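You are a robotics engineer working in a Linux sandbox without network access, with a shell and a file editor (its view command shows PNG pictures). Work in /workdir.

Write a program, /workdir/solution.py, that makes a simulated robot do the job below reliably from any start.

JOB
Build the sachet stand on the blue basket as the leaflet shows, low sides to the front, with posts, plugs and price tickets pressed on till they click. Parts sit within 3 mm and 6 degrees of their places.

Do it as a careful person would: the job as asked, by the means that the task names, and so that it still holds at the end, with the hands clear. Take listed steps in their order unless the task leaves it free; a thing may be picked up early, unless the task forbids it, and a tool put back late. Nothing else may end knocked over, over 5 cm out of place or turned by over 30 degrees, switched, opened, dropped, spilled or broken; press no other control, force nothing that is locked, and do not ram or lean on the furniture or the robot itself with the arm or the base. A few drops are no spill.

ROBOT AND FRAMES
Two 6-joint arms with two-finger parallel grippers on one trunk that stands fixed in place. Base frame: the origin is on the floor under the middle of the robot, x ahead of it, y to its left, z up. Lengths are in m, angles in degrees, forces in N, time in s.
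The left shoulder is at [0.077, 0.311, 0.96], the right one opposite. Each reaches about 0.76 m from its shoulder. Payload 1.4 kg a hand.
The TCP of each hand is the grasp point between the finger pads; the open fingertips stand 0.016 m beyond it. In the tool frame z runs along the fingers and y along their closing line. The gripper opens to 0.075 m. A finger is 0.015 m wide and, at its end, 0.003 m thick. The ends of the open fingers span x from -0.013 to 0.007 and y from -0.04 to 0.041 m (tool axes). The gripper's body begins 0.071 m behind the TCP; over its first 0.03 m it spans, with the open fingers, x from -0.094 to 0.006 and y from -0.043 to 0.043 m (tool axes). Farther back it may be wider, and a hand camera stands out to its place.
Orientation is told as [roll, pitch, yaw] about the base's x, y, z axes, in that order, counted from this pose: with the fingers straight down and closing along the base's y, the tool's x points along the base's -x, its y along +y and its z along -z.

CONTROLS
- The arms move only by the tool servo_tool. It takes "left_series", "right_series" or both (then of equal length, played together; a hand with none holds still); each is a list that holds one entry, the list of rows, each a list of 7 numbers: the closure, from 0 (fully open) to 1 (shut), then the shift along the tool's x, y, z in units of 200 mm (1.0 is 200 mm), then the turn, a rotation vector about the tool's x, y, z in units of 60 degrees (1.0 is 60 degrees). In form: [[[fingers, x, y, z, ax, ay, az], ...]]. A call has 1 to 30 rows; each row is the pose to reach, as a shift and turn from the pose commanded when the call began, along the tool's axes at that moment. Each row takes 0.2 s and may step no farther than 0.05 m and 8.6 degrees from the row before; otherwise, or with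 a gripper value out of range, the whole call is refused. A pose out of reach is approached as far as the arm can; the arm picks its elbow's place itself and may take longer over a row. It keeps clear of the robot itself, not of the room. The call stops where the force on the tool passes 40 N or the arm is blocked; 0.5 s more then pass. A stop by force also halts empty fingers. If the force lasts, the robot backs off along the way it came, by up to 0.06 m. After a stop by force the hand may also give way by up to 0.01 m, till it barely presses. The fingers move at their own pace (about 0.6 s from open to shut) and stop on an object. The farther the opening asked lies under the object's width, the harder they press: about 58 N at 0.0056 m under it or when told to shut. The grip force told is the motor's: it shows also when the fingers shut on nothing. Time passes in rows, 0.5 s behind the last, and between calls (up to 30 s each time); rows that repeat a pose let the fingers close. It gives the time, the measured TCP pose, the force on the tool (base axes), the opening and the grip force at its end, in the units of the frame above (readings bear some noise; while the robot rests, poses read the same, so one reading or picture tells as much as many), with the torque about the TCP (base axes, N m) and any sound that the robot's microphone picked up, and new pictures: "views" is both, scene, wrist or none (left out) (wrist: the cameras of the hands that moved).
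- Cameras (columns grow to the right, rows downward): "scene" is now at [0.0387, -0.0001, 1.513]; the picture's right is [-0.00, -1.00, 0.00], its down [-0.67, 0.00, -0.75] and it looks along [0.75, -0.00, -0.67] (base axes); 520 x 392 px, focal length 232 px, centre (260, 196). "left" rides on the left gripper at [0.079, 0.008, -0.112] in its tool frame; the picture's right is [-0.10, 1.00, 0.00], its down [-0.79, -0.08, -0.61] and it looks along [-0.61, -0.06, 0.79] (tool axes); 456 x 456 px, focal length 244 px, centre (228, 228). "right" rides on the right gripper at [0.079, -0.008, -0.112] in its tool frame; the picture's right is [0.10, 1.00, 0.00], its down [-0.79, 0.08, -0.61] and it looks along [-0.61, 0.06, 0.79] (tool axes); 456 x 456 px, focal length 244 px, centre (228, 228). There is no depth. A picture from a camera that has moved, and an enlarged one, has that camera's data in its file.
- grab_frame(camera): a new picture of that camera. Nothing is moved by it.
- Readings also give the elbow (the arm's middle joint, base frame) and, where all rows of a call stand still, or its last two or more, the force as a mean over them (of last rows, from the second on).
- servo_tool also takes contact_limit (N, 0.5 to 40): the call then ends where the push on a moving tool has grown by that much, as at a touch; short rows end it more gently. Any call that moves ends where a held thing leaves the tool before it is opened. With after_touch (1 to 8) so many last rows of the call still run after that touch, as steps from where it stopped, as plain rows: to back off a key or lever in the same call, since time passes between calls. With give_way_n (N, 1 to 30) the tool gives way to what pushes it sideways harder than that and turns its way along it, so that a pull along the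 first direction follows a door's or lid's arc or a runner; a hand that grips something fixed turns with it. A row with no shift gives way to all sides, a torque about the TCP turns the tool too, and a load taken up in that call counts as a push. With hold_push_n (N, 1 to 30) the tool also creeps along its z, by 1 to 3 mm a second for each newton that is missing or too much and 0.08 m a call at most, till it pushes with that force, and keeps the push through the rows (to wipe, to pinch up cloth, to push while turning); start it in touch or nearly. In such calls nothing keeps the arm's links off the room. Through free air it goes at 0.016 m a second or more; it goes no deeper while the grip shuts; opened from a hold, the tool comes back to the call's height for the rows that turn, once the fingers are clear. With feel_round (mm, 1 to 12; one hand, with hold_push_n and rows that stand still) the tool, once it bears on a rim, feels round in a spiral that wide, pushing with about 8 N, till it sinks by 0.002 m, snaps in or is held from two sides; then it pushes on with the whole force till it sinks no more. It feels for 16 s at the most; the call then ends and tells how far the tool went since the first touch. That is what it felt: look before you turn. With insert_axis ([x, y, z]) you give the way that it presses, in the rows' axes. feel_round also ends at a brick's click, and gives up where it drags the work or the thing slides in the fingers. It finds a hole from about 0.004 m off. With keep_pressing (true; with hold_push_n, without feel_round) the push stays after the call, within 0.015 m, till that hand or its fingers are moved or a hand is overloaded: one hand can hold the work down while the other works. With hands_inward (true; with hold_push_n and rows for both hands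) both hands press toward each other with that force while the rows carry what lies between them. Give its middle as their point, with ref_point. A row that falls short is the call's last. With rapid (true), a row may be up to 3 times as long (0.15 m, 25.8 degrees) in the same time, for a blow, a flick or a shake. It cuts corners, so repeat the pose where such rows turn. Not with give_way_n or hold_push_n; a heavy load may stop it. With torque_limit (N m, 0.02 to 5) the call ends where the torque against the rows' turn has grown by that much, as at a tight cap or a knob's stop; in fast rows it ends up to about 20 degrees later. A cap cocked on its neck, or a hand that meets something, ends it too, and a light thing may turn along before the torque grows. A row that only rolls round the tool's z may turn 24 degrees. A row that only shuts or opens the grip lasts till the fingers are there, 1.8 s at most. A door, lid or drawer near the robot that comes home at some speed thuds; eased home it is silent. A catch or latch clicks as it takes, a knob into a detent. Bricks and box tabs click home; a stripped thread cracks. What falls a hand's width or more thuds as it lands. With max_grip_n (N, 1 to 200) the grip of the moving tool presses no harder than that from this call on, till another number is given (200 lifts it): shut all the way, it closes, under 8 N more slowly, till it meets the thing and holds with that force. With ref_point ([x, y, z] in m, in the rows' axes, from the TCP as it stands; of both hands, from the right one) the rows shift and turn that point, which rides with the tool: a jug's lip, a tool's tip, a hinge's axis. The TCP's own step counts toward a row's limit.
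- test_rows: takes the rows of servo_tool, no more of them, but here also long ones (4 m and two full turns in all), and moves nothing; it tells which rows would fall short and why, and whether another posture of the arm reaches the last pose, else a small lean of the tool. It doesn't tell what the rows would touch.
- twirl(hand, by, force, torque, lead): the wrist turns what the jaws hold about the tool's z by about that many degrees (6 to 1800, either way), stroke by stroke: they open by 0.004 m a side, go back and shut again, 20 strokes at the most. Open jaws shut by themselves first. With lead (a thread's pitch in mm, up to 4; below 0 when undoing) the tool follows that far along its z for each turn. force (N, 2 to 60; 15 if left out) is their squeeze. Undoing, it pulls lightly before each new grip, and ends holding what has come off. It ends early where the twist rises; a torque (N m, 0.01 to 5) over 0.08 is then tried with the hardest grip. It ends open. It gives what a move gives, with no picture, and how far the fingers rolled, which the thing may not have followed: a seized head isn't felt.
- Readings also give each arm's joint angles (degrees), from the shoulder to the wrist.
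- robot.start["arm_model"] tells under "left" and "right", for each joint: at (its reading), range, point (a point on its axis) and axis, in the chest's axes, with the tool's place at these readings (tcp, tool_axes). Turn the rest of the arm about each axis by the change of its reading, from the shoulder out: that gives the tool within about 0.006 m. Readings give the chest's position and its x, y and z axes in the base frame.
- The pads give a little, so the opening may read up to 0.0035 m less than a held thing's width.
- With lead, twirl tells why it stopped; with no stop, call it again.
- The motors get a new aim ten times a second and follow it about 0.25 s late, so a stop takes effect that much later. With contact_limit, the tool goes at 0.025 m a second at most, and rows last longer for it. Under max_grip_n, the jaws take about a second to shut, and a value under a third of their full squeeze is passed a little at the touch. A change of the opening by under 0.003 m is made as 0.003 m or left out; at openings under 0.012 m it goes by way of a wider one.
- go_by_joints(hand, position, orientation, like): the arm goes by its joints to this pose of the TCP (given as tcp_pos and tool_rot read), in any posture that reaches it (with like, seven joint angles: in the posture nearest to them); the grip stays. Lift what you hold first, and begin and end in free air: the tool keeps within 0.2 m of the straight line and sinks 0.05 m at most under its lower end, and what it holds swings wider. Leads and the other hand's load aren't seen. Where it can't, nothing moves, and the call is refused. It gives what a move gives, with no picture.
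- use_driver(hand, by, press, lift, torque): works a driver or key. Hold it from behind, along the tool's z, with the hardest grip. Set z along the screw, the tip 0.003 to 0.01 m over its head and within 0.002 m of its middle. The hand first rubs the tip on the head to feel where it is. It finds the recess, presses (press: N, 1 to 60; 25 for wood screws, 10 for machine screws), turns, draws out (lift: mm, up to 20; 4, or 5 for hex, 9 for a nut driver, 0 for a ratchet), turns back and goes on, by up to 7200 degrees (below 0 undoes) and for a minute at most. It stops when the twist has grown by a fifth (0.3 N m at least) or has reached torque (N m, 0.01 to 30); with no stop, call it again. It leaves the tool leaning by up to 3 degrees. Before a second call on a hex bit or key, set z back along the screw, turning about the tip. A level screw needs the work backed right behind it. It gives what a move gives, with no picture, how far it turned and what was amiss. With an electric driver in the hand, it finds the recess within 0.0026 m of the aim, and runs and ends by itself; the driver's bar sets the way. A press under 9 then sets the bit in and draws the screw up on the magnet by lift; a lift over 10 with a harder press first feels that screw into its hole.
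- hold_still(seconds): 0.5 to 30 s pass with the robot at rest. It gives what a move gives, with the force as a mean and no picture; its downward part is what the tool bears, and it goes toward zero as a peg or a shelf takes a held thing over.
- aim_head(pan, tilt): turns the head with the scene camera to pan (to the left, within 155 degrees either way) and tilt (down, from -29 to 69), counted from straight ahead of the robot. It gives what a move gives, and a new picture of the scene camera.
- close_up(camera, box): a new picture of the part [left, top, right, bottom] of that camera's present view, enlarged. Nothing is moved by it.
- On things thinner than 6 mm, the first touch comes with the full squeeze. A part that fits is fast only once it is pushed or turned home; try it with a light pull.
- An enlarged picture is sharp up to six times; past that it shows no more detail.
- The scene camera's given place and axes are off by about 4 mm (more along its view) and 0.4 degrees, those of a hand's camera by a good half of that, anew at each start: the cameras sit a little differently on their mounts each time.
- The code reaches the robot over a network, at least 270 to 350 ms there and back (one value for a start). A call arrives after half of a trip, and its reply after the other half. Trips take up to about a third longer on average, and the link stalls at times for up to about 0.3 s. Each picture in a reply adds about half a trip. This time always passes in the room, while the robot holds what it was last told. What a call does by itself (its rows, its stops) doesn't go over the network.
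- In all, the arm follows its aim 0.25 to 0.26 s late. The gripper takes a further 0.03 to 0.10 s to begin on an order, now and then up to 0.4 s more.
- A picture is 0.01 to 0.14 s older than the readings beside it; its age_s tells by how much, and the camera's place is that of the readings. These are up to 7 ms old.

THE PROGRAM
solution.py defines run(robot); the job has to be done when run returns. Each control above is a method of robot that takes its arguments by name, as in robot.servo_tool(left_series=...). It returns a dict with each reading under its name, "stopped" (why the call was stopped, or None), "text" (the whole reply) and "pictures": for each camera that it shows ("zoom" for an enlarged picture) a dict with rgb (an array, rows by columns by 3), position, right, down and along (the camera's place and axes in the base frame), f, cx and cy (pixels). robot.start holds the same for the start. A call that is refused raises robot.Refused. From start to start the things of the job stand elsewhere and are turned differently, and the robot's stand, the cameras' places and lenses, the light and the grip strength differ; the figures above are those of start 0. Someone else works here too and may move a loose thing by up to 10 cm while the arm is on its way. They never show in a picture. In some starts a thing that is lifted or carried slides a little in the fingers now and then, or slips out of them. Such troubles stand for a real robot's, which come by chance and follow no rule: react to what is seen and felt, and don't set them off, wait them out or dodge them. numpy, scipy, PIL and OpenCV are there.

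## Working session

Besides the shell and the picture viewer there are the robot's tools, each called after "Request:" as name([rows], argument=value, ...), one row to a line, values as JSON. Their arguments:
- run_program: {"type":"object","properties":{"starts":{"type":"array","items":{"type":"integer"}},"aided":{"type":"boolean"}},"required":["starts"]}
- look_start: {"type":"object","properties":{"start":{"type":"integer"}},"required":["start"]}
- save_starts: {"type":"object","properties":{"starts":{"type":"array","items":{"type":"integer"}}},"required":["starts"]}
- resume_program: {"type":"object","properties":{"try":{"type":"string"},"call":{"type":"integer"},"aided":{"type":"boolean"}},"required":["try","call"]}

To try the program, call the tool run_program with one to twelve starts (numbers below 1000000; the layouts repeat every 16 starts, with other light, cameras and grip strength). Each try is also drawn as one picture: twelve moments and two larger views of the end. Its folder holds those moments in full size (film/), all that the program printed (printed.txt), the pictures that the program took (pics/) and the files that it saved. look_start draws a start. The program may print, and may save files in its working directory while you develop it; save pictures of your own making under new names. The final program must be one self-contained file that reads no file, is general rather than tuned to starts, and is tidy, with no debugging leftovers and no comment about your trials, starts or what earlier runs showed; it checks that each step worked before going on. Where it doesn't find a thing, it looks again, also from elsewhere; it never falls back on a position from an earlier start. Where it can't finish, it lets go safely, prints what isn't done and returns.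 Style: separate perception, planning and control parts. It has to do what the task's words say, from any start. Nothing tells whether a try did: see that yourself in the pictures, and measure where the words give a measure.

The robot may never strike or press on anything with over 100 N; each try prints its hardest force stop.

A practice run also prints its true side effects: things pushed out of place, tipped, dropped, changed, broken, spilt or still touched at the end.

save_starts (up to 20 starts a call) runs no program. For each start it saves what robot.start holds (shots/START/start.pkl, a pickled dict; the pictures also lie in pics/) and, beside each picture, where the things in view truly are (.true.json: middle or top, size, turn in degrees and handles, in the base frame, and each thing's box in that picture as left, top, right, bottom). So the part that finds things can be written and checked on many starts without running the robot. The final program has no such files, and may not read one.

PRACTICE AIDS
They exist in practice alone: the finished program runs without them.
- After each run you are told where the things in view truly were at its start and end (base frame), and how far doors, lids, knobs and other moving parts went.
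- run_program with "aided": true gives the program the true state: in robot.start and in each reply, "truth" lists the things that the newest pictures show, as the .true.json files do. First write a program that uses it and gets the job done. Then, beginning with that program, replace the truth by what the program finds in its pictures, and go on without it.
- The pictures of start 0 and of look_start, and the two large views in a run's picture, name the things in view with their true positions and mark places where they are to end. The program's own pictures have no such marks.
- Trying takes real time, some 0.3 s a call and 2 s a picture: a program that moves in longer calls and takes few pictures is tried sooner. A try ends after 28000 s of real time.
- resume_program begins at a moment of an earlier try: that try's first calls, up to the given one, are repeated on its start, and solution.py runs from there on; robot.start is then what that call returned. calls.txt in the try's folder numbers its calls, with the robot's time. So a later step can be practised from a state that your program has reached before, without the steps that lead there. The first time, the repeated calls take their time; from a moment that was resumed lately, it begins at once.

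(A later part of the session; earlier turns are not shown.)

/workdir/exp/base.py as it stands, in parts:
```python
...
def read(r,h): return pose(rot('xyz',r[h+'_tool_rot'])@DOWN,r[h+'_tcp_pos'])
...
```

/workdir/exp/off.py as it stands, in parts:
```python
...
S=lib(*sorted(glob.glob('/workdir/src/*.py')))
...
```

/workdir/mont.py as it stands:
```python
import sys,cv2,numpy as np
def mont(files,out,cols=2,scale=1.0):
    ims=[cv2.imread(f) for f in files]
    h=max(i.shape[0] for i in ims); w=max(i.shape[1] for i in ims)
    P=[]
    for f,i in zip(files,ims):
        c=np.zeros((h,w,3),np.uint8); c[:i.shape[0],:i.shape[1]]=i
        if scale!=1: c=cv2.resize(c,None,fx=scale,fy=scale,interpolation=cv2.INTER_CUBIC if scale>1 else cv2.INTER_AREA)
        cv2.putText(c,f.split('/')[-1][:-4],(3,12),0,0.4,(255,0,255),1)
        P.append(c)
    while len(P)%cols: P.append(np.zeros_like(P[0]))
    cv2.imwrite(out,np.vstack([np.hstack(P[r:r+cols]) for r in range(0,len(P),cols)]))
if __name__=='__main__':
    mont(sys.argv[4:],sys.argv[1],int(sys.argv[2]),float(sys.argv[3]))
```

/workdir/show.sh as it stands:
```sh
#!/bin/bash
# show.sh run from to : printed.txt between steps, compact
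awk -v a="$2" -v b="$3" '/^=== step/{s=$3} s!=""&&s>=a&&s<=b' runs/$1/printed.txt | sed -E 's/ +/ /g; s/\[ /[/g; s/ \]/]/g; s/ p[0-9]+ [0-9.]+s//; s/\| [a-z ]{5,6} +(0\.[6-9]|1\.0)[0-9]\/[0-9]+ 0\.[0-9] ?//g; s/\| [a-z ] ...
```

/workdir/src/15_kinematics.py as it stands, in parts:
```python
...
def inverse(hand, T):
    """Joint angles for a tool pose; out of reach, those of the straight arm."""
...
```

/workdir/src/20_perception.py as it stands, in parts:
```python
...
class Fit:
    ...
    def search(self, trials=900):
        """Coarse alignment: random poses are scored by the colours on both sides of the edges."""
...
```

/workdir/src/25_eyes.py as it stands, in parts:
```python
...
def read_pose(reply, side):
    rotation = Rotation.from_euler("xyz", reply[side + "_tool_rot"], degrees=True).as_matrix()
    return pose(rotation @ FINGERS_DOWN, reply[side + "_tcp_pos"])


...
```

```bash
cd /workdir && cat exp/jl.py; ./py exp/jl.py 019_start20 right 902 940 | cut -c1-200; ./show.sh 019_start20 17 17 | cut -c1-130 | sed -n '25,70p' | grep -v "^ fit"
```

```text
from tools import *
import sys
S=lib(*sorted(glob.glob('src/[012]*.py')))
np.set_printoptions(suppress=True,precision=2,linewidth=200,floatmode='fixed',sign=' ')
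def joints(run,h):
    st,L=pickle.load(open(f'runs/{run}/log.pkl','rb')); C=S.read_pose(st,h); out=[]
    for i,(n,kw,r) in enumerate(L):
        if n=='go_by_joints' and kw['hand']==h:
            C=S.pose(S.Rotation.from_euler('xyz',kw['orientation'],degrees=True).as_matrix()@S.FINGERS_DOWN,kw['position']); P=[C]
        elif n=='servo_tool' and h+'_series' in kw:
            P=[C@S.from_vector(np.array(w[1:])*np.repeat([.2,60*S.DEG],3)) for w in kw[h+'_series'][0]]; C=P[-1]
            if r['stopped']: C=S.read_pose(r,h)
        elif n=='hold_still': P=[C]
        else: continue
        out.append((i+1,np.array([S.inverse(h,T) for T in P])/S.DEG,S.inverse(h,S.read_pose(r,h))/S.DEG,r))
    return out
if __name__=='__main__':
    J=joints(sys.argv[1],sys.argv[2]); a,b=map(int,sys.argv[3:5]); q0=None
    for i,c,q,r in J:
        if a<=i<=b:
            if q0 is None: q0=q; print(q0)
            print(i,len(c),'cmd',c[-1]-q0,'q',q-q0,'lead',c[-1]-q,r[sys.argv[2]+'_force'])
[-1.97 10.21 82.44 32.45  1.34  1.86]
903 30 cmd [-0.00  0.94 -1.08  0.83 -0.07  0.21] q [ 0.00  0.00  0.00  0.00  0.00  0.00] lead [-0.00  0.94 -1.08  0.83 -0.07  0.21] [-2.2, -0.3, -0.6]
904 30 cmd [ 39.75  27.93 -41.30  19.01   1.82   3.07] q [ 39.76  27.18 -40.39  18.03   1.80   2.94] lead [-0.01  0.74 -0.91  0.98  0.01  0.12] [-6.6, -5.6, -5.5]
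905 17 cmd [ 39.68  41.93 -58.44  22.11   1.77   3.02] q [ 39.72  42.50 -60.49  23.53   1.94   2.67] lead [-0.04 -0.57  2.05 -1.43 -0.16  0.36] [-1.3, -1.7, -0.1]
907 11 cmd [ 39.29  44.67 -58.31  16.54   1.12   3.38] q [ 39.46  45.86 -60.47  18.50   1.54   2.98] lead [-0.17 -1.19  2.16 -1.97 -0.42  0.40] [-5.8, -4.6, -2.9]
911 27 cmd [ 39.91  44.37 -58.44  18.35   2.34   3.42] q [ 39.89  44.84 -58.58  17.66   2.07   3.25] lead [ 0.02 -0.47  0.14  0.69  0.27  0.17] [2.5, 1.6, 0.5]
912 26 cmd [ 39.53  44.37 -58.44  18.86   2.03   3.19] q [ 39.66  44.94 -58.08  17.66   1.92   3.24] lead [-0.13 -0.57 -0.35  1.20  0.11 -0.05] [2.6, 2.6, 0.2]
913 25 cmd [ 39.44  44.37 -58.44  19.08   2.03   3.03] q [ 39.65  47.10 -63.80  21.32   1.92   3.17] lead [-0.21 -2.73  5.36 -2.24  0.11 -0.15] [0.1, 2.0, -0.2]
914 25 cmd [ 39.36  44.37 -58.44  18.35   2.06   2.90] q [ 39.56  45.08 -59.84  19.08   1.86   3.15] lead [-0.21 -0.71  1.40 -0.72  0.20 -0.25] [-2.7, -1.6, -1.4]
915 25 cmd [ 39.32  44.37 -58.44  18.35   2.11   2.83] q [ 39.59  45.59 -61.84  19.96   1.91   3.16] lead [-0.27 -1.22  3.40 -1.61  0.20 -0.33] [-2.9, -2.3, 0.2]
916 25 cmd [ 39.27  44.37 -58.44  18.19   2.13   2.78] q [ 39.62  47.14 -65.40  21.75   1.81   3.29] lead [-0.36 -2.77  6.96 -3.55  0.32 -0.51] [-2.9, -1.4, 0.0]
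917 25 cmd [ 39.21  44.38 -58.44  18.04   2.27   2.58] q [ 39.55  47.45 -63.70  20.78   2.00   2.97] lead [-0.34 -3.08  5.26 -2.74  0.27 -0.39] [4.5, 3.7, 0.9]
918 26 cmd [ 39.61  44.37 -58.44  18.37   2.37   2.54] q [ 39.79  46.95 -64.94  21.52   2.01   2.90] lead [-0.18 -2.58  6.50 -3.15  0.35 -0.35] [-1.3, -0.5, 0.3]
919 30 cmd [ 39.70  41.28 -56.86  16.19   2.38   2.58] q [ 39.82  45.34 -65.28  20.38   2.25   2.70] lead [-0.13 -4.06  8.42 -4.19  0.13 -0.13] [0.6, -0.6, 0.6]
920 9 cmd [ 39.70  40.21 -54.32  14.72   2.38   2.58] q [ 39.77  42.65 -56.87  16.67   2.25   2.59] lead [-0.07 -2.44  2.54 -1.95  0.13 -0.01] [-4.1, -2.6, -3.2]
921 15 cmd [ 39.74  38.83 -52.31  13.29   2.39   2.59] q [ 39.84  40.33 -53.24  14.05   2.25   2.67] lead [-0.10 -1.50  0.93 -0.76  0.14 -0.09] [9.6, 7.1, 4.4]
922 9 cmd [ 39.77  38.00 -50.03  11.84   2.40   2.60] q [ 39.95  40.05 -51.80  13.19   2.31   2.77] lead [-0.18 -2.05  1.78 -1.35  0.09 -0.17] [6.5, 3.9, 2.5]
923 6 cmd [ 39.86  39.92 -51.93  13.12   2.31   2.78] q [ 40.03  39.43 -50.23  12.34   2.27   2.83] lead [-0.17  0.50 -1.70  0.78  0.04 -0.05] [1.9, 1.9, 1.2]
924 30 cmd [ 39.39  43.75 -58.44  18.85   1.80   3.34] q [ 39.70  43.42 -57.62  17.91   2.07   3.30] lead [-0.31  0.32 -0.82  0.94 -0.27  0.04] [0.2, 0.7, 0.0]
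925 2 cmd [ 39.39  43.75 -58.44  18.86   1.80   3.34] q [ 39.64  43.84 -58.47  18.45   2.02   3.27] lead [-0.25 -0.10  0.04  0.42 -0.22  0.07] [-0.2, -0.9, -0.9]
929 18 cmd [ 40.50  39.94 -53.67  14.97   3.92   1.86] q [ 40.60  41.58 -55.30  15.80   3.85   2.44] lead [-0.10 -1.64  1.63 -0.83  0.07 -0.58] [4.9, 3.0, 2.2]
930 11 cmd [ 40.20  38.30 -50.85  13.24   3.61   1.63] q [ 40.43  39.50 -50.98  13.75   3.77   2.42] lead [-0.22 -1.20  0.13 -0.51 -0.16 -0.79] [5.3, 4.5, 2.9]
931 9 cmd [ 40.03  40.62 -52.98  14.69   3.49   1.43] q [ 40.33  40.93 -54.46  14.89   3.72   1.80] lead [-0.29 -0.31  1.48 -0.20 -0.23 -0.37] [-4.3, -3.9, -2.3]
932 9 cmd [ 39.89  39.49 -50.86  13.83   3.31   1.81] q [ 40.33  40.81 -51.34  14.51   3.67   1.96] lead [-0.44 -1.32  0.48 -0.68 -0.36 -0.15] [-0.3, 0.0, 0.0]
933 10 cmd [ 39.79  41.23 -54.40  15.60   3.45   1.89] q [ 40.13  42.66 -56.30  16.72   3.73   1.89] lead [-0.34 -1.43  1.90 -1.12 -0.29  0.01] [4.0, 2.2, 1.0]
934 10 cmd [ 40.48  39.70 -53.26  14.49   3.84   2.12] q [ 40.44  42.23 -56.04  16.49   3.74   1.92] lead [ 0.04 -2.52  2.79 -2.00  0.10  0.21] [4.9, 3.9, 1.5]
935 20 cmd [ 40.53  37.68 -49.62  11.85   3.87   2.14] q [ 40.55  39.04 -50.38  12.80   3.65   2.06] lead [-0.03 -1.35  0.76 -0.95  0.21  0.08] [6.4, 3.7, 1.9]
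936 9 cmd [ 40.56  36.83 -47.09  10.16   3.88   2.15] q [ 40.58  38.87 -48.98  11.67   3.75   2.14] lead [-0.02 -2.04  1.89 -1.51  0.13  0.01] [7.1, 6.1, 2.6]
937 9 cmd [ 40.59  36.25 -46.22   9.29   3.89   2.16] q [ 40.60  38.24 -47.86  10.58   3.69   2.16] lead [-0.02 -2.00  1.64 -1.29  0.20  0.00] [6.9, 5.0, 2.1]
938 6 cmd [ 40.50  38.10 -47.98  10.51   3.68   2.16] q [ 40.57  37.86 -47.74  10.24   3.69   2.14] lead [-0.07  0.25 -0.24  0.27 -0.00  0.02] [-3.8, -3.7, -3.7]
939 20 cmd [ 39.92  43.38 -58.44  18.06   3.53   1.94] q [ 40.17  45.30 -62.17  19.84   3.71   1.78] lead [-0.25 -1.92  3.73 -1.78 -0.18  0.17] [0.5, 0.5, 0.4]
 shift c935 [-1.6 1.8 19.1] [-0.6 -0.6 0.2] F [6.4 3.7 1.9]
 shift c936 [-0.8 2.5 14.2] [-0.5 -0.5 0.1] F [7.1 6.1 2.6]
 shift c937 [-0.3 3.7 16] [-0.9 -1 0.2] F [6.9 5.0 2.1]
 seen c942 [3 0.5 16.6] [2.6 4.8 -0.3] F 
 settle 11 [0.3 0.2 -2.4] [-0.2 0.1 0.1]
 settle c953 [1.2 0.3 14.1] [0.2 -0.1 0.1] F [-4.2 -3.3 -1.2]
 shift c954 [0.6 -0.6 5.5] [0.6 0.4 0.1] F [5.4 4.0 2.3]
 shift c955 [1.5 0.7 3.1] [0.4 0.2 0.1] F [6.3 4.0 2.3]
 seen c956 [11.4 4.1 9] [0.2 0.7 0] F 
the white plug went down beside its place; looking again
 survey: missing []
=== step 17 white plug call 965 time 2310.7 cpu 239
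 seen c972 [-0.7 0.7 17.8] [0.1 0.9 -0.2] F 
 settle 0 [-0.5 1.3 1.4] [0.5 0.6 -0.4]
 settle c972 [-0.7 0.7 17.8] [0.1 0.9 -0.2] F [5.6 5.8 2.1]
 shift c973 [-1.1 0.4 12.1] [0 0.8 -0.3] F [5.2 4.3 1.0]
 shift c974 [-0.1 1.6 10.5] [-0.2 0.5 -0.3] F [5.6 5.0 2.1]
 shift c975 [0 2.4 10.2] [-0.2 0.3 -0.3] F [5.2 4.1 3.1]
 bear 6 c976 [-5.7 -1.8 0.3] [1.4 1.7 -0.1] F [-1.1 -0.7 3.8]
 seen c977 [1.3 0.7 0.4] [1.3 1.7 -2.4] F 
 bear 4 c978 [1.4 0.5 0.4] [1.2 1.7 -2.6] F [-0.7 -0.3 2.2]
 bear 7 c979 [1.3 1.2 0.7] [1.2 1.6 -2.4] F [2.3 1.4 6.1]
 bear 10 c980 [0.4 2 0.1] [1.3 1.5 -2.3] F [1.5 1.0 9.4]
 bear 13 c981 [-0.2 1.9 -1] [1.6 1.8 -2.2] F [-2.9 -2.0 8.1]
 bear 15 c982 [-0.3 2.7 -1.3] [1.4 1.5 -2] F [0.5 1.3 12.8]
 !! call 983 ['heard: snap']
 bear 17 c983 [-0.8 3.8 -1.7] [1.4 1.5 -2] F [1.2 0.2 14.8]
 bear 0 c984 [-1 0.9 -0.4] [1.7 1.8 -2.5] F [0.7 -0.1 -1.6]
 fingers c986 [-1.1 0.8 -0.5] [1.6 1.9 -2.5] F [-4.0 -3.3 -3.7]
 shift c987 [0 0 0] [0 0 0] F [-5.1 -3.4 -3.4]
```

```bash
cd /workdir && cat > exp/clicks.py <<'EOF'
import re,sys,glob
for f in sorted(glob.glob(f'/workdir/runs/{sys.argv[1]}_*/printed.txt')):
    out=[];L=open(f).read().split('\n')
    for i,l in enumerate(L):
        if l.startswith('=== step'): kind=l.split()[4]
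        if 'heard: snap' in l:
            m=re.search(r'bear (\d+)',L[i+1]); out.append(kind[:2]+(m[1] if m else '?'))
    print(f.split('/')[3],*out)
EOF
./py exp/clicks.py 019
```

```text
019_start17 ti7 po13 po13 po13 po15 ti13 po13 po13 po13 po17 ti10 pl17 pl17
019_start18 ti4 po13 po13 po10 po13 ti10 po13 po13 po10 po15 ti13 pl15 pl15
019_start19 ti4 po15 po15 po13 po15 ti7 po13 po13 po13 po13 ti7 pl17 pl15
019_start20 ti7 po13 po13 po13 po10 ti10 po15 po13 po15 po15 ti10 pl17 pl15
019_start21 ti10 po13 po15 po13 po13 ti7 po13 po10 po13 po13 ti15 pl19 pl17
019_start22 ti7 po13 po10 po13 po10 ti4 po13 po15 po15 po13 ti13 pl13 pl17
019_start23 ti4 po15 po13 po10 po15 ti4 po13 po13 po15 po15 ti13 pl15 pl17
019_start24 ti7 po13 po13 po13 po13 ti10 po13 po13 po15 po15 ti10 pl15 pl15
019_start25 ti10 po13 po13 po15 po13 ti13 po15 po15 po13 po13 ti10 pl17 pl19
019_start26 ti7 po13 po17 po15 po10 ti10 po13 po13 po10 po13 ti10 pl19 pl17
019_start27 ti4 po13 po13 po10 po13 ti10 po15 po13 po17 po15 ti10 pl17 pl19
019_start28 ti10 po13 po13 po13 po13 ti10 po15 po13 po13 po17 ti7 pl17 pl15
```

```bash
cd /workdir && cat > exp/slides.py <<'EOF'
import re,sys,glob,numpy as np,collections
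A=collections.defaultdict(list)
for f in sorted(sum([glob.glob(f'/workdir/runs/{r}_*/printed.txt') for r in sys.argv[1:]],[])):
    for l in open(f):
        if l.startswith('=== step'): kind=l.split()[4]; step=l.split()[2]; k=0
        m=re.search(r'(fit\d+).*grip \[([^]]*)\]\[([^]]*)\] ?([\d./]*)',l)
        if m:
            k+=1; t=np.array(m[2].split(),float); r=np.array(m[3].split(),float)
            if k in(2,3,4): A[kind,k].append(np.r_[t,r])
            if k>1 and (np.abs(t).max()>3.2 or np.abs(r).max()>5): print(f.split('/')[3],step,kind,k,m[1],t,r,m[4])
np.set_printoptions(precision=1,suppress=True)
for k in sorted(A): print(k,len(A[k]),np.mean(A[k],0),np.std(A[k],0))
EOF
./py exp/slides.py 019 018
```

```text
019_start17 3 post 4 fit044 [7.2 0.3 4.8] [ 2.1 13.6 -3.2] 0.69/29
019_start17 3 post 5 fit045 [6.3 0.7 6.4] [ 1.9 11.3 -3.9] 0.65/26
019_start20 16 header 2 fit169 [ 0.4  1.3 -3.1] [ 5.1 -0.6  1.3] 0.86/81
019_start20 16 header 3 fit170 [ 0.4  1.3 -3. ] [ 5.1 -0.6  1.3] 0.86/81
019_start20 17 plug 2 fit178 [ 1.8 -0.  -2.6] [ 0.3 -5.7 -0.3] 0.83/119
019_start20 17 plug 6 fit182 [1.3 1.  6.4] [-2.5  1.5  2.3] 0.47/135
019_start20 17 plug 7 fit183 [4.  0.8 4.6] [-1.4  1.3  1.1] 0.60/120
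019_start20 17 plug 9 fit185 [-3.3 -0.5 -0.3] [ 1.5 -0.6 -1.5] 0.62/138
019_start20 17 plug 10 fit186 [-4.9 -0.7  2.4] [ 1.4  4.4 -1.1] 0.63/140
019_start22 17 plug 6 fit153 [-4.  -0.1 -2.1] [-0.2 -0.3  0.6] 0.44/98
019_start22 18 plug 4 fit160 [  5.    0.2 -11.9] [ 0.3  1.6 -0.8] 0.70/40
019_start22 18 plug 5 fit161 [  4.2   0.2 -11.3] [ 0.4  2.9 -0.8] 0.73/37
019_start23 3 post 5 fit043 [7.8 0.4 8.7] [ 0.6 -0.5 -1.3] 0.65/26
019_start24 14 ticket 3 fit161 [-0.2 -0.  -0.4] [-0.1  5.2  0.1] 0.85/40
019_start24 16 header 2 fit193 [ 0.9 -1.7 -1.6] [-5.3 -0.  -1.9] 0.80/113
019_start24 16 header 3 fit194 [ 0.9 -1.7 -1.5] [-5.3 -0.1 -1.8] 0.81/112
019_start25 16 header 4 fit140 [-3.5 -0.4  4.1] [-1.1  2.6  0.7] 0.87/252
019_start26 6 basket 4 fit080 [ 4.7 -0.1  4. ] [-0.2 -0.2  0.4] 0.90/182
019_start27 17 plug 5 fit145 [-0.5  0.6 -4.9] [ 0.2 -6.5 -2.2] 0.40/101
019_start27 17 plug 6 fit146 [-4.6 -0.1 -6.7] [-1.   0.7  1.7] 0.28/109
019_start28 15 divider 4 fit135 [-3.6  0.4 -0.2] [-0.9  0.5 -3. ] 0.68/40
019_start28 15 divider 5 fit136 [-1.7 -0.6  3.8] [-0.3  2.6 -2.3] 0.57/77
019_start28 15 divider 10 fit141 [3.1 0.2 1.8] [ 0.2  5.5 -0.8] 0.68/72
('basket', 2) 24 [ 0.  -0.  -0.1 -0.  -0.  -0. ] [0.1 0.1 0.2 0.3 0.  0.3]
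('basket', 3) 24 [ 0.1  0.   0.1 -0.   0.  -0. ] [0.5 0.2 0.4 0.1 0.1 0.1]
('basket', 4) 24 [ 0.2 -0.1  0.2  0.  -0.   0.1] [1.  0.2 0.8 0.2 0.1 0.1]
('divider', 2) 36 [ 0.1  0.  -0.2 -0.   0.2 -0. ] [0.2 0.1 0.5 0.1 0.4 0.1]
('divider', 3) 36 [ 0.1  0.   0.1  0.  -0.4 -0.1] [0.3 0.1 0.5 0.2 0.6 0.4]
('divider', 4) 36 [-0.   0.   0.3  0.   0.2 -0.1] [0.6 0.1 0.3 0.2 0.3 0.5]
('header', 2) 20 [-0.3  0.1  0.3 -0.2  0.1 -0.5] [0.8 0.6 1.5 1.8 1.3 0.8]
('header', 3) 20 [ 0.3 -0.  -1.2 -0.   0.4 -0.1] [0.6 0.6 0.9 1.8 0.8 0.6]
('header', 4) 20 [-0.1 -0.1  0.2 -0.2  0.1  0.1] [1.1 0.4 1.6 0.6 1.2 0.7]
('plug', 2) 25 [ 0.3  0.1 -0.5  0.1 -0.7 -0.3] [0.7 0.1 0.9 0.2 1.6 0.3]
('plug', 3) 25 [ 0.1  0.  -0.1 -0.   0.1 -0. ] [0.5 0.1 0.5 0.3 1.2 0.3]
('plug', 4) 24 [ 0.5  0.  -0.9 -0.   0.  -0. ] [1.1 0.1 2.3 0.2 1.4 0.3]
('post', 2) 97 [-0.1 -0.   0.  -0.   0.9  0. ] [0.3 0.1 0.5 0.1 0.6 0.2]
('post', 3) 97 [-0.3 -0.   0.4  0.1 -0.4 -0. ] [0.3 0.1 0.4 0.2 0.8 0.2]
('post', 4) 97 [ 0.4  0.  -0.1  0.   0.2 -0.1] [0.8 0.1 0.7 0.3 1.6 0.4]
('ticket', 2) 38 [ 0.3  0.  -0.4  0.2 -0.4  0. ] [0.5 0.1 0.6 0.4 1.2 0.2]
('ticket', 3) 38 [-0.   0.   0.  -0.2  0.8 -0.1] [0.3 0.  0.5 0.2 1.3 0.1]
('ticket', 4) 37 [-0.1 -0.   0.2  0.  -0.4  0.1] [0.3 0.1 0.5 0.3 1.2 0.2]
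```

```bash
cd /workdir && ./show.sh 019_start22 18 18 | cut -c1-150 | head -30; ./show.sh 019_start27 17 17 | cut -c1-150 | sed -n '8,26p'; ./py mont.py /tmp/m.png 3 0.62 runs/019_start22/fit158.jpg runs/019_start22/fit161.jpg runs/019_start17/fit045.jpg runs/019_start23/fit043.jpg runs/019_start27/fit146.jpg runs/019_start28/fit135.jpg
```

```text
=== step 18 white plug call 727 time 1820.5 cpu 228
 hold right white plug tilt 44 hd 0 [-7 0 32] q [-12 34 121 -18 2 2]
 fit155 c731 0.94/110 | right [-1.3 -0.2 -0.3][0 -0.1 -0.1] | plug r 0.94/78 1.1
 settle 3 [-0.1 -0.1 -1.1] [0.1 0.1 0.1]
 fit156 c736 0.98/151 | right [-0.2 -0.8 -0.3][0.2 0.1 0.1] 
 settle 3 [0.1 -0.1 -0.9] [0.2 -0.2 0]
 width 0.0211
 fit157 c741 0.96/140 | right [0.1 -0.1 -0.1][-0.1 0.1 0] | grip [0.1 0.1 -0.5][-0.1 -0.4 0] 0.75/20
 fit158 c747 0.91/393 | right [-0.2 0.8 0.2][0 0 0] | grip [1.1 0 -1.7][0.1 -1.8 0] 0.75/122
 fit159 c750 0.89/401 | right [-0.2 -0.6 1][0.1 -0.1 0.2] | header 0.93/15 1.5 | grip [0.6 0 -0.8][-0.6 2.9 0.6] 0.48/31
 fit160 c750 0.90/408 | right [0.1 -0.7 0.6][0.1 0 0.2] | blue b 0.92/353 1.2 | grip [5 0.2 -11.9][0.3 1.6 -0.8] 0.70/40
 fit161 c750 0.91/405 | right [0.1 -0.7 0.6][0.1 0 0.2] | blue b 0.93/353 1.2 | grip [4.2 0.2 -11.3][0.4 2.9 -0.8] 0.73/37
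 seen c750 [-0.8 -0.2 39.2] [3.1 -0.1 -0.4] F 
 fit162 c755 0.84/1098 | right [0.4 0.9 -0.1][-0.1 0.1 0] | blue b 0.87/928 1.0 | grip [-1.2 0.1 1.7][0.4 -0.5 -0.5] 0.64/140
 fit163 c755 0.85/1097 | right [0.4 1.2 -1.1][0 0.1 -0.1] | blue b 0.88/929 1.9 | grip [-1.3 0.2 1.9][0.5 -0.3 -0.7] 0.64/138
 fit164 c755 0.85/1097 | right [0.4 1.2 -1.1][0 0.1 -0.1] | blue b 0.88/929 1.9 | grip [-1.3 0.2 1.9][0.5 -0.2 -0.7] 0.64/138
 seen c755 [2.3 1.6 21.3] [-0.3 0.7 0.2] F 
 settle 1 [-0.3 -0.1 -1.2] [0.2 0.2 0]
 settle c756 [-0.4 -0.2 15.3] [0.1 0.2 -0.2] F [7.0 2.7 2.6]
 shift c757 [1 -0.6 10.4] [0 0.2 -0.3] F [6.8 2.3 1.8]
 shift c758 [0.1 0 10.1] [-0.5 -0.2 -0.1] F [6.5 2.5 2.1]
 shift c759 [0.2 -0.1 7.2] [-0.5 -0.2 -0.1] F [6.0 2.4 1.8]
 shift c760 [0.8 0.1 1.6] [-0.6 -0.2 -0.1] F [6.5 2.7 2.0]
 fit165 c761 0.86/422 | right [0.1 0.1 0.2][0.1 0 -0.1] | grip [0 0 0][0 -0.1 0] 0.79/19
 seen c761 [-0.2 0.4 1.4] [-0.8 -0.2 -0.3] F 
 bear 4 c762 [-0.3 0.5 1.6] [-0.9 0 -0.2] F [3.5 1.7 5.0]
 bear 7 c763 [0.2 0.2 1.9] [-1.2 -0.1 -0.3] F [3.3 1.6 6.9]
 bear 10 c764 [-0.1 0 1.9] [-1.1 -0.1 -0.2] F [0.3 0.7 9.7]
 bear 13 c765 [-1.2 -0.3 1.5] [-0.9 0 -0.3] F [2.6 0.6 12.2]
 bear 15 c766 [-1.3 0 1.7] [-0.9 0 -0.2] F [1.4 0.8 12.2]
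 fit141 c694 0.67/154 | right [-0.1 0 0.1][0 0 0] | grip [-0.2 0 -0.1][0 0 -0.1] 0.32/19
 fit142 c694 0.70/155 | right [-0.1 -0.1 0.2][0 0.3 -0.1] | grip [1.4 0.3 -3][-0.3 -3.9 0.1] 0.48/21
 fit143 c694 0.69/153 | right [-0.1 -0.1 0.2][0 0.3 -0.1] | grip [-2.2 0.1 -1.2][-0.5 -2.3 0.6] 0.42/19
 fit144 c700 0.87/343 | right [-0.2 -0.4 0.1][-0.1 -0.3 0.1] | grip [2.6 0 -0.6][0.3 -2.2 -0.2] 0.63/117
 fit145 c700 0.81/327 | right [-0.1 -0.6 0][-0.3 -0.3 0.1] | grip [-0.5 0.6 -4.9][0.2 -6.5 -2.2] 0.40/101
 fit146 c700 0.76/335 | right [-0.1 -0.6 0][-0.3 -0.3 0.1] | grip [-4.6 -0.1 -6.7][-1 0.7 1.7] 0.28/109
 fit147 c704 0.96/225 | right [3.5 2.1 2][0.3 0.5 0.1] | blue b 0.97/195 2.1 | grip [0.6 0 -0.1][0.1 -0.6 -0.2] 0.87/30
 seen c704 [-0.1 -4.9 42.4] [-1 -0.5 -0.2] F 
 fit148 c708 0.92/582 | right [-0.3 -0.9 -1.4][-0.1 -0.1 -0.3] | blue b 0.97/450 2.9 | grip [0.6 0 -1.1][0.1 -0.4 -0.1] 0.77/132
 seen c708 [3.4 0.5 23.2] [-0.9 -0.3 0.1] F 
 settle 2 [-0.7 -0.3 0.3] [0.1 -0.2 -0.1]
 settle c710 [-0.5 -0.4 16.8] [-0.2 0 0] F [-5.2 -4.6 -2.2]
 shift c711 [-1.5 -1.4 7.7] [0.2 0.4 0] F [-3.3 -1.7 -2.6]
 shift c712 [-1 -1.2 3.8] [-0.1 0.2 -0.2] F [6.1 4.3 3.2]
 fit149 c713 0.95/272 | right [-1.2 0.7 0.1][-0.2 -0.3 0] | grip [0.1 -0.1 0][0 0 0] 0.75/16
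 seen c713 [-0.6 -0.5 4.5] [-0.3 0 0.2] F 
 bear 4 c714 [-1.8 -1.4 3.1] [-0.1 0 0.4] F [8.1 5.9 7.3]
 bear 7 c715 [-2.1 -1.1 3.1] [0 0 0.4] F [3.0 1.8 5.6]
 bear 10 c716 [-2 -0.5 2.5] [0 0 0.5] F [2.7 0.8 9.2]
```

View /tmp/m.png

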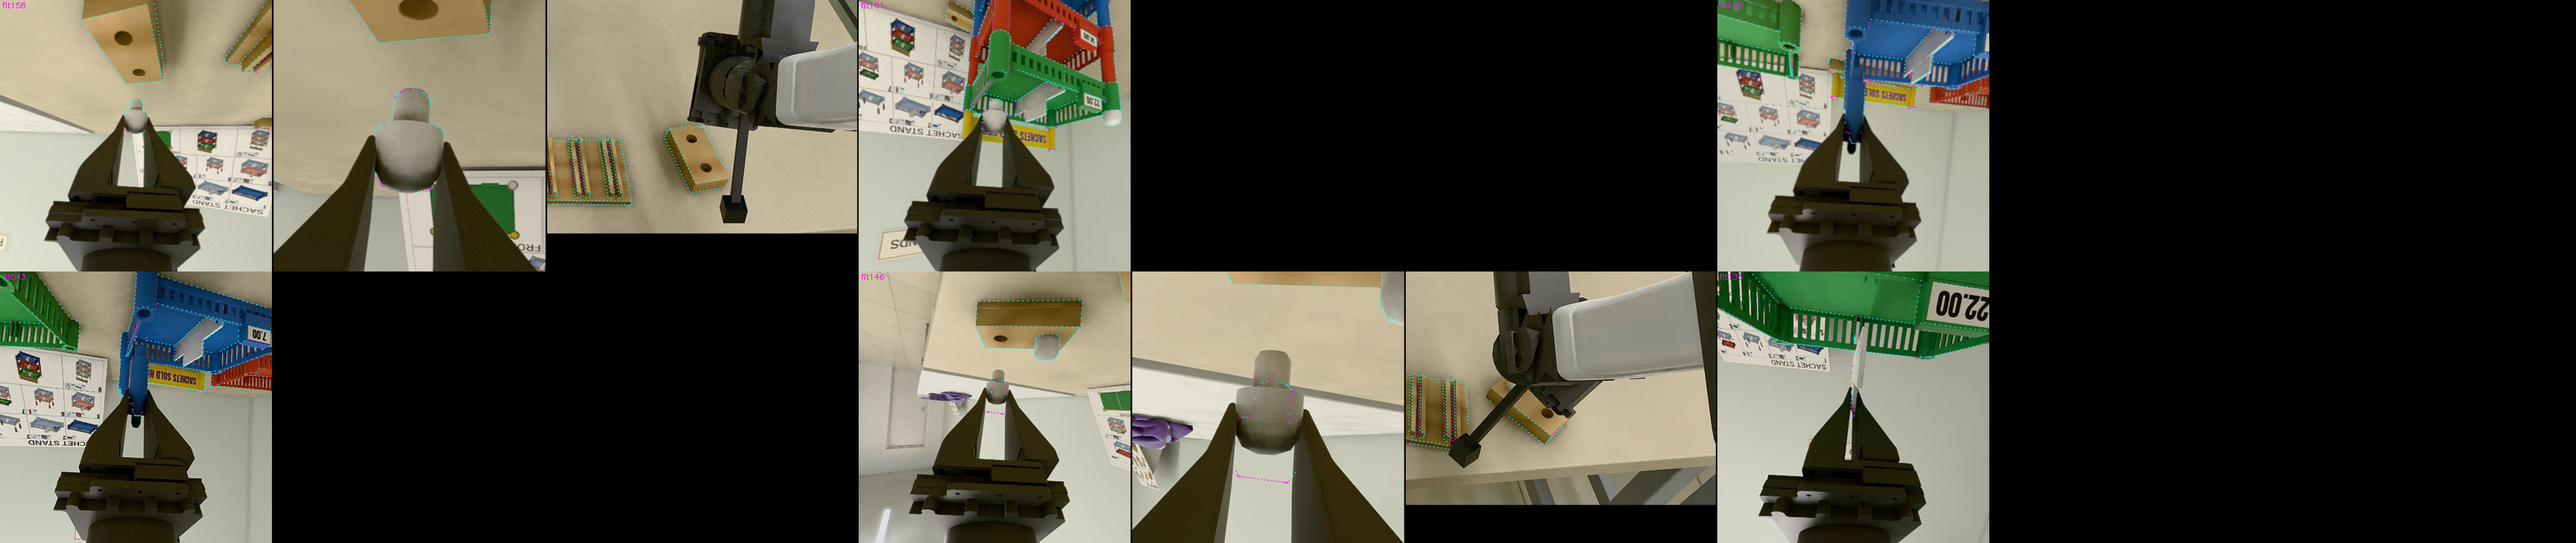

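```bash
cd /workdir && cat > exp/steps.py <<'EOF'
from off import *
import re
for f in sorted(glob.glob(f'/workdir/runs/{sys.argv[1]}_*/printed.txt')):
    run=f.split('/')[3]; st,log=pickle.load(open(f'/workdir/runs/{run}/log.pkl','rb')); txt=open(f).read(); out=[]
    for blk in txt.split('=== step ')[1:]:
        w=blk.split(); hs=re.findall(r'hold (\w+) (\w+) (\w+) tilt (\d+) hd (\S+).*q \[([^]]*)\]',blk); cs=re.findall(r'settle c(\d+)',blk)
        if not hs or not cs: continue
        side=hs[-1][0]; r=log[int(cs[-1])-1][2]; c=int(cs[-1])
        while side+'_tcp_pos' not in r: c-=1; r=log[c-1][2]
        e=S.inverse(side,S.read_pose(r,side))[2]/S.DEG; e0=float(hs[-1][5].split()[2]); taps=len(cs)
        if min(e,e0)<48 or taps>1 or len(hs)>1: out.append('%s%s:%s%s/%.0f/%.0f%s%s'%(w[0],w[2][:2],side[0],hs[-1][3],e0,e,'*%d'%taps if taps>1 else '','S' if len(hs)>1 else ''))
    print(run[4:],*out)
EOF
./py exp/steps.py 019; ./show.sh 019_start28 15 15 | cut -c1-140 | sed -n '9,60p' | grep -v "^ settle [0-9]"
```

```text
start17 4po:l44/134/52*2 6ba:l36/73/44 8di:r40/127/48 16he:l72/43/80*7S
start18 0ti:r36/106/48 1di:r44/137/48 6ba:l60/37/76 8di:r48/140/45*2 14ti:r52/115/61*2 15di:r56/144/44 16he:r70/44/54S 18pl:l68/121/121*3S
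start19 1di:r36/124/61*2 4po:l44/129/51*2 16he:r70/46/76 17pl:r40/131/46
start20 1di:r32/110/56*7 6ba:l56/46/70S 7ti:r48/108/89*2 7ti:r32/67/62*4 8di:r40/123/54*2 15di:r56/140/66*3 16he:r68/54/69S 17pl:r52/133/50*3 18pl:l68/116/116*3S
start21 1di:r36/121/55*2 16he:l74/32/76S
start22 1di:r44/130/46 4po:l52/137/48 15di:r60/137/48 16he:r74/38/34S 17pl:r60/133/45 18pl:l68/110/110*3S
start23 11po:l64/139/47 15di:r56/138/42 16he:r74/47/58S 17pl:r60/139/59*2 18pl:l68/115/115*3S
start24 8di:r44/136/45 11po:l56/139/46 15di:r52/141/39 16he:l72/37/63S 18pl:r68/115/114*3S
start25 14ti:r48/116/70*3 16he:r70/44/94*2S 17pl:r52/134/36 18pl:l68/117/117*3S
start26 4po:r60/83/59*2 4po:l64/62/58*3 7ti:r32/82/43 8di:r40/134/36*2 14ti:r44/109/47 15di:r52/144/49*2 16he:l74/27/67*4S 18pl:r64/129/128*3S
start27 6ba:l56/44/75 9po:r48/82/50*2 15di:r48/134/47 16he:r66/49/64S 17pl:r52/131/32 18pl:l68/120/120*3S
start28 1di:r40/112/51*3 14ti:l48/100/68*3 15di:r64/128/72*3S 16he:r74/28/88S 17pl:r48/121/46
 width 0.0166
 fit129 c660 0.89/923 | left [0.4 0.3 0.6][-0.1 0.1 0] | blue b 0.88/638 2.0 | ticket 0.95/108 1.1 
 hold right white divider tilt 64 hd 0 [-4 0 46] q [16 40 128 -46 18 13]
 fit130 c666 0.86/438 | right [-1.2 0 2][0 -0.2 -0.1] 
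 fit131 c669 0.74/467 | right [-0.4 0.7 -0.3][-0.1 -0.1 0] 
 width 0.0019
 fit132 c672 0.74/469 | right [-0.4 -0.2 -0.1][0.1 -0.1 0] | divide 0.54/181 0.3 | grip [0 0 -0.1][-0.3 -0.4 0.4] 0.89/47
 fit133 c677 0.92/767 | right [0 -0.7 0.2][0.1 0.2 0] | grip [0.4 0 -0.1][-0.1 0.5 0.1] 0.96/75
 fit134 c680 0.82/163 | right [2 -0.1 0.7][0 0.3 0] | grip [-0.3 -0.4 1.7][-0.7 -3.1 -2.1] 0.67/76
 fit135 c680 0.86/127 | right [1.9 -0.1 0.6][-0.1 0.3 0] | grip [-3.6 0.4 -0.2][-0.9 0.5 -3] 0.68/40
 fit136 c680 0.77/164 | right [1.9 -0.1 0.5][-0.1 0.3 0] | grip [-1.7 -0.6 3.8][-0.3 2.6 -2.3] 0.57/77
 fit137 c683 0.92/379 | right [0.5 0.6 -0.3][-0.2 0 -0.2] | grip [-1.4 0.1 -0.6][0.2 -1 -0.7] 0.72/83
 seen c683 [-4 -0.5 39.6] [-1.6 0.9 -0.1] F 
 settle c688 [1.5 0.7 28.3] [0.1 0.1 0] F [5.8 3.2 0.7]
 shift c689 [0.5 0.2 23.6] [0 -0.1 0.1] F [5.5 3.4 1.8]
 shift c690 [0.7 0.3 23.8] [-0.4 -0.4 0.1] F [5.8 4.1 2.3]
 shift c691 [1 0.5 24.1] [-0.6 -0.6 0] F [5.2 3.7 3.2]
 bear 6 c692 [1.2 1 25.8] [-1 -0.7 0.3] F [6.2 4.1 6.8]
 fit138 c696 0.89/381 | right [-0.1 -0.2 0.6][-0.1 0 -0.1] | grip [-0.1 -0.1 -0.2][0.2 2.5 -0.6] 0.63/93
 fit139 c696 0.87/371 | right [-0.4 0 0.2][-0.2 0 -0.2] | grip [-2.4 0.6 -2.6][0.1 0.3 -1.4] 0.52/81
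 fit140 c696 0.93/357 | right [-0.4 0 0.2][-0.2 0 -0.2] | grip [1.2 0 2.6][1.9 4.3 2.6] 0.75/69
 seen c696 [0.4 1.5 31.5] [4.1 -1.6 -2.4] F 
 settle c700 [-0.6 -0.8 29.4] [-0.1 0.1 0] F [6.2 3.5 0.6]
 shift c701 [-0.2 -0.7 25.3] [-0.2 0.1 0] F [5.1 3.7 1.3]
 shift c702 [1.6 0.8 26.3] [-1.3 -0.8 0] F [4.5 3.2 1.9]
 shift c703 [4.4 3 27.5] [-2.2 -1.4 0.1] F [4.4 4.0 4.1]
 fit141 c707 0.92/355 | right [-0.2 0.3 -0.6][0 -0.1 -0.2] | grip [3.1 0.2 1.8][0.2 5.5 -0.8] 0.68/72
 seen c707 [-3.5 -0.2 28.7] [5.3 1 0.1] F 
 settle c711 [1 -0.5 28.5] [0.3 0.4 -0.1] F [1.9 1.7 -0.9]
 shift c712 [1.1 0.1 26.2] [0 0.3 -0.2] F [-0.9 -0.6 2.6]
 shift c713 [1.1 -0.7 16.7] [0.1 0.6 -0.2] F [-1.1 -0.9 1.3]
 shift c714 [1.6 -1.8 11] [-0.3 0.6 -0.6] F [-0.6 -0.1 1.8]
 shift c715 [3.1 -0.8 5.9] [-0.8 0.3 -0.6] F [1.5 1.1 5.1]
 shift c716 [3.3 -0.5 5.9] [-0.9 0.3 -0.6] F [-1.3 -0.5 4.5]
 fingers c718 [4.2 -0.4 5] [-1.2 0.1 -0.7] F [-0.6 -0.8 -1.2]
 shift c719 [0 0 0] [0 0 0] F [-1.5 -0.7 -3.1]
 fit142 c721 0.95/352 | right [-0.7 0.1 0.1][0.1 0 0] | blue b 0.95/335 2.3 
 seen c721 [-0.1 -0.3 -0.5] [0.4 0.1 0.7] F 
 fit143 c726 0.99/344 | blue b 0.99/344 1.0
 fit144 c726 0.00/0 
 fit145 c727 1.00/84 
 fit146 c727 1.00/74 
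 fit147 c727 0.99/74 
 fit148 c728 0.92/75 
 fit149 c728 0.98/1114 | scene camera [0 0.5 0.6][0 0 0] | blue b 0.98/597 1.2 
 survey: missing []
```

```bash
cd /workdir && ./show.sh 019_start17 16 16 | cut -c1-130 | grep -v "^ settle [0-9]" | sed -n '7,52p' | grep -v "^ fit" ; echo; ./show.sh 019_start20 1 1 | cut -c1-130 | grep -v "^ settle [0-9]" | grep -v "^ fit" | sed -E 's/ F .*//' | paste - - - - - | cut -c1-230
```

```text
 width 0.0168
 hold left yellow header tilt 72 hd -50 [-6 103 61] q [-15 79 43 -16 32 15]
 width 0.0147
 seen c681 [6.6 -1.7 27.1] [-2 0.3 -0.3] F 
 settle c683 [-0.1 -1.1 16.5] [-0.2 0.2 0] F [4.8 -2.3 -0.5]
 shift c684 [1.2 -2.4 14.7] [-0.5 0.8 0.3] F [2.1 -1.8 3.1]
 shift c685 [1.4 -3 14.8] [-0.7 1 0.3] F [0.2 0.4 3.1]
 shift c686 [2.6 -3.8 15.6] [-1 1.3 0.4] F [1.0 0.7 1.5]
 seen c690 [-2 -1.3 21.5] [-0.4 0.3 -0.3] F 
 settle c693 [-0.7 -0.3 15.5] [-0.2 0.2 -0.1] F [-2.4 0.9 -0.5]
 shift c694 [-0.3 -0.8 10.9] [-0.3 0.3 -0.2] F [0.4 0.3 2.4]
 shift c695 [1.5 -1.7 11] [-0.7 0.6 0] F [0.6 0.3 3.9]
 shift c696 [2.4 -2.8 11.8] [-1.1 1.1 0] F [-0.1 0.3 3.3]
 seen c700 [-0.8 0.5 19.7] [0.1 0 0.4] F 
 settle c703 [1.3 0.3 14.8] [0.1 0.3 0] F [-5.7 3.3 -2.0]
 shift c704 [2 -0.3 10.9] [-0.1 0.4 -0.1] F [0.4 -0.1 2.9]
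 shift c705 [3.3 -1.7 11.6] [-0.5 0.9 -0.1] F [0.0 0.0 3.3]
 shift c706 [5.4 -1.9 11.6] [-0.9 1.2 0.1] F [0.5 -0.5 2.3]
 bear 6 c707 [4.7 -2.8 10.3] [0.3 2.1 0.6] F [-4.8 2.4 4.4]
 seen c711 [1.6 3.2 19.2] [-0.7 0.1 1.1] F 
 settle c713 [-1 0 17.3] [-0.2 0.3 -0.2] F [-2.9 1.2 -0.3]
 shift c714 [-0.2 0.2 12] [-0.3 0.2 -0.1] F [-0.2 -0.6 1.6]
 shift c715 [1.9 -1.4 12.8] [-0.9 0.8 0] F [0.6 -0.5 3.5]
 shift c716 [3.3 -2 13.2] [-1.2 1.1 0] F [0.0 -0.3 2.8]
 seen c720 [-0.6 -0.5 21.5] [0 0.4 0.3] F 
 settle c723 [1.3 -1.7 14.7] [-0.1 0.2 0.1] F [2.1 -0.1 -1.7]
 shift c724 [2.2 -3.4 13.8] [-0.7 0.7 0.1] F [-4.1 3.1 -0.2]
 shift c725 [4.3 -4.9 14.9] [-1.4 1.3 0.1] F [1.4 -0.4 1.9]
 shift c726 [4.9 -5.6 15.3] [-1.6 1.5 0] F [0.2 0.3 2.0]
 seen c730 [-0.8 -0.8 21.4] [-0.1 0.2 0.2] F 
 settle c731 [-2.1 0.1 17.9] [0.1 0.1 0.2] F [5.4 -2.9 1.5]
 shift c732 [-1.2 -0.7 13] [-0.2 0.5 0.3] F [0.6 -1.3 1.8]

=== step 1 white divider call 58 time 171.7 cpu 58	 hold right white divider tilt 32 hd 0 [-3 0 48] q [-5 32 110 3 -11 -14]	 width 0.002	 seen c80 [-11.5 -3.4 27.4] [1.2 0.5 0.2]	 settle c85 [-0.3 0 30.8] [0 0.2 0]
 shift c86 [-1.5 0 25.6] [0 0.2 0]	 shift c87 [-0.5 0.5 25.8] [-0.2 0.1 -0.1]	 shift c88 [-0.1 0.5 25.4] [-0.3 0.1 -0.1]	 seen c92 [-0.1 0.9 34.3] [0.2 0 0]	 settle c96 [-1 0 29.7] [0.3 0 0]
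 shift c97 [-2.1 -0.8 24.7] [0.3 -0.2 0.1]	 shift c98 [-1.1 -0.3 25.1] [0.1 -0.3 0]	 shift c99 [-1 -0.2 24.9] [-0.1 -0.4 0.1]	 seen c103 [0.3 -0.4 32] [0.6 0 -0.3]	 settle c112 [-0.2 -0.5 27.3] [0.2 0.1 0.2]
 shift c113 [0.1 -0.2 24.9] [0.2 0.1 0.1]	 shift c114 [0.5 -0.4 24.8] [0.1 0.1 0]	 shift c115 [0.4 -0.1 24.7] [0 0.1 0.1]	 bear 6 c116 [0.8 0.9 23.9] [-0.1 -0.2 0.2]	 seen c120 [-1.9 0.4 32] [0.3 -0.2 0.2]
 settle c124 [0.7 1.5 28.3] [0.1 -0.1 0]	 shift c125 [0.4 1.4 24.5] [-0.1 -0.2 -0.2]	 shift c126 [0.7 1.7 24.6] [-0.1 -0.3 -0.2]	 shift c127 [0.7 1.5 24.4] [-0.2 -0.2 -0.2]	 bear 6 c128 [1.6 2.2 24.2] [-0.3 -0.4 -0.1]
 seen c132 [-0.6 0.4 30.6] [0.3 -0.2 0.1]	 settle c135 [1.8 -1 30.1] [0 -0.2 0.1]	 shift c136 [2.4 -2.8 24.6] [-0.1 -0.1 0.2]	 shift c137 [3.2 -2.3 24.6] [-0.4 -0.1 0.2]	 shift c138 [3.3 -2.3 24.6] [-0.4 -0.1 0.1]
 bear 6 c139 [3.3 -0.8 24.3] [-0.4 -0.3 0.2]	 seen c143 [-1.3 -1.9 29.8] [0.4 0 -0.1]	 settle c145 [-0.9 -0.3 30.6] [-0.2 0 -0.1]	 shift c146 [-1.2 -1.3 24.9] [-0.2 0.2 -0.3]	 shift c147 [-0.3 -0.5 25.2] [-0.4 0.1 -0.2]
 shift c148 [-0.2 -0.7 25] [-0.5 0.1 -0.3]	 seen c152 [1.1 1 34.5] [-0.3 -0.2 0.2]	 settle c155 [3 -0.1 27.7] [-0.2 -0.1 -0.1]	 shift c156 [4.6 0.4 23.7] [-0.3 -0.3 -0.1]	 shift c157 [3 -0.1 16.8] [-0.1 -0.2 -0.1]
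 shift c158 [2.6 -0.3 6.6] [-0.1 -0.2 -0.1]	 shift c159 [2.9 0 0.9] [-0.3 -0.3 0.2]	 fingers c161 [4.3 0.8 2.9] [-0.6 -0.4 0.1]	 shift c162 [0 0 0] [0 0 0]	 seen c164 [0.2 -0.1 0.3] [-0.3 -0.5 0.1]
```

```bash
cd /workdir && cat > exp/ins2.py <<'EOF'
import re,sys,glob,numpy as np
np.set_printoptions(precision=1,suppress=True,linewidth=200)
kind=sys.argv[1]; depth=dict(divider=26,ticket=14,header=13,basket=12,post=13,plug=13)[kind]
ok=[];bad=[];ins=[]
for f in sorted(sum([glob.glob(f'/workdir/runs/{r}_*/printed.txt') for r in sys.argv[2:]],[])):
    for blk in open(f).read().split('=== step ')[1:]:
        if blk.split()[2]!=kind: continue
        for tap in re.split(r'settle c\d+',blk)[1:]:
            P=[np.array(m.split(),float) for m in re.findall(r'shift c\d+ \[([^]]*)\]',tap.split('fingers')[0].split('seen')[0])]
            if not P: continue
            if P[-1][2]<depth-5: ok.append(P[0][:2]); ins.append(P[-1][:2])
            else: bad.append(P[0][:2])
ok,bad,ins=map(np.array,(ok,bad,ins))
print(kind,'ok',len(ok),ok.mean(0),ok.std(0),'bad',len(bad),'inside',ins.mean(0),ins.std(0))
if kind in('divider','ticket'): print('ok x',np.sort(ok[:,0])); print('inside x',np.sort(ins[:,0]))
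if len(bad): print('bad',' '.join('%.1f/%.1f'%tuple(b) for b in bad))
EOF
for k in divider ticket header basket post plug; do ./py exp/ins2.py $k 019 018; done
```

```text
divider ok 34 [ 0.5 -0.3] [1.  0.6] bad 20 inside [-0.2 -0.6] [2.5 0.8]
ok x [-1.4 -1.1 -0.8 -0.6 -0.6 -0.3 -0.3 -0.2 -0.1 -0.1  0.1  0.1  0.2  0.2  0.2  0.3  0.3  0.4  0.6  0.7  0.7  0.8  0.8  0.8  0.8  1.   1.   1.1  1.1  1.2  1.3  1.3  1.3  4.6]
inside x [-10.4  -7.4  -2.7  -2.4  -2.1  -1.2  -0.9  -0.9  -0.7  -0.4  -0.4  -0.2  -0.1  -0.1  -0.1   0.1   0.1   0.2   0.5   0.6   0.6   0.7   0.8   0.8   0.9   1.    1.1   1.3   1.5   1.5   1.8   2.    2.9
   3.3]
bad 0.5/-0.2 -0.9/0.0 -0.9/0.4 -1.5/0.0 -2.1/-0.8 0.1/-0.2 0.4/1.4 2.4/-2.8 -1.2/-1.3 0.3/0.7 -0.5/-0.3 0.7/0.3 1.0/1.3 0.1/0.5 1.7/-0.7 0.7/0.0 1.0/0.4 -1.3/-0.4 0.5/0.2 -0.2/-0.7
ticket ok 37 [-0.5  0.1] [1.1 0.8] bad 4 inside [-0.2  0.2] [1.2 0.9]
ok x [-2.  -2.  -1.9 -1.8 -1.6 -1.3 -1.2 -1.1 -1.1 -1.1 -1.  -0.9 -0.9 -0.8 -0.8 -0.8 -0.7 -0.7 -0.6 -0.6 -0.5 -0.4 -0.3 -0.3 -0.2 -0.2 -0.2 -0.1 -0.1 -0.1 -0.  -0.   0.1  0.1  0.3  0.3  5.2]
inside x [-2.6 -1.8 -1.6 -1.6 -1.4 -1.3 -1.3 -1.1 -0.8 -0.8 -0.7 -0.7 -0.7 -0.6 -0.5 -0.4 -0.4 -0.4 -0.4 -0.3 -0.1 -0.1 -0.  -0.   0.1  0.1  0.2  0.2  0.4  0.4  0.6  0.6  0.7  0.8  0.9  1.1  5.4]
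bad 0.6/0.9 0.8/0.1 -0.7/0.1 0.6/-0.3
header ok 9 [ 0.7 -0. ] [0.4 0.3] bad 21 inside [ 0.7 -0.1] [0.8 0.7]
bad 0.4/0.0 1.4/-0.2 1.2/-2.4 -0.3/-0.8 2.0/-0.3 -0.2/0.2 2.2/-3.4 -1.2/-0.7 1.8/-0.1 0.4/-1.0 1.1/-0.8 0.9/-0.9 1.7/-0.5 0.8/-0.2 -1.0/0.8 0.1/-0.0 -1.0/-1.9 2.6/-1.8 -0.0/1.0 1.0/-1.0 2.2/0.7
basket ok 24 [-0.4  0.1] [0.7 0.6] bad 0 inside [0.2 0. ] [0.8 0.5]
post ok 95 [-0.1  0. ] [0.7 0.5] bad 5 inside [ 0.5 -0. ] [0.8 0.6]
bad 0.7/-1.1 1.3/-1.2 -0.5/-0.7 0.2/0.4 1.0/-1.0
plug ok 15 [ 0.  -0.2] [0.8 0.6] bad 13 inside [ 0.3 -0.1] [0.6 0.5]
bad 0.0/0.0 0.3/-0.2 -0.6/0.4 -0.6/-1.8 -1.6/1.8 -1.1/0.4 -0.8/0.2 1.1/-0.7 0.5/0.8 0.1/0.1 -0.2/0.7 -0.3/0.2 1.0/-0.3
```

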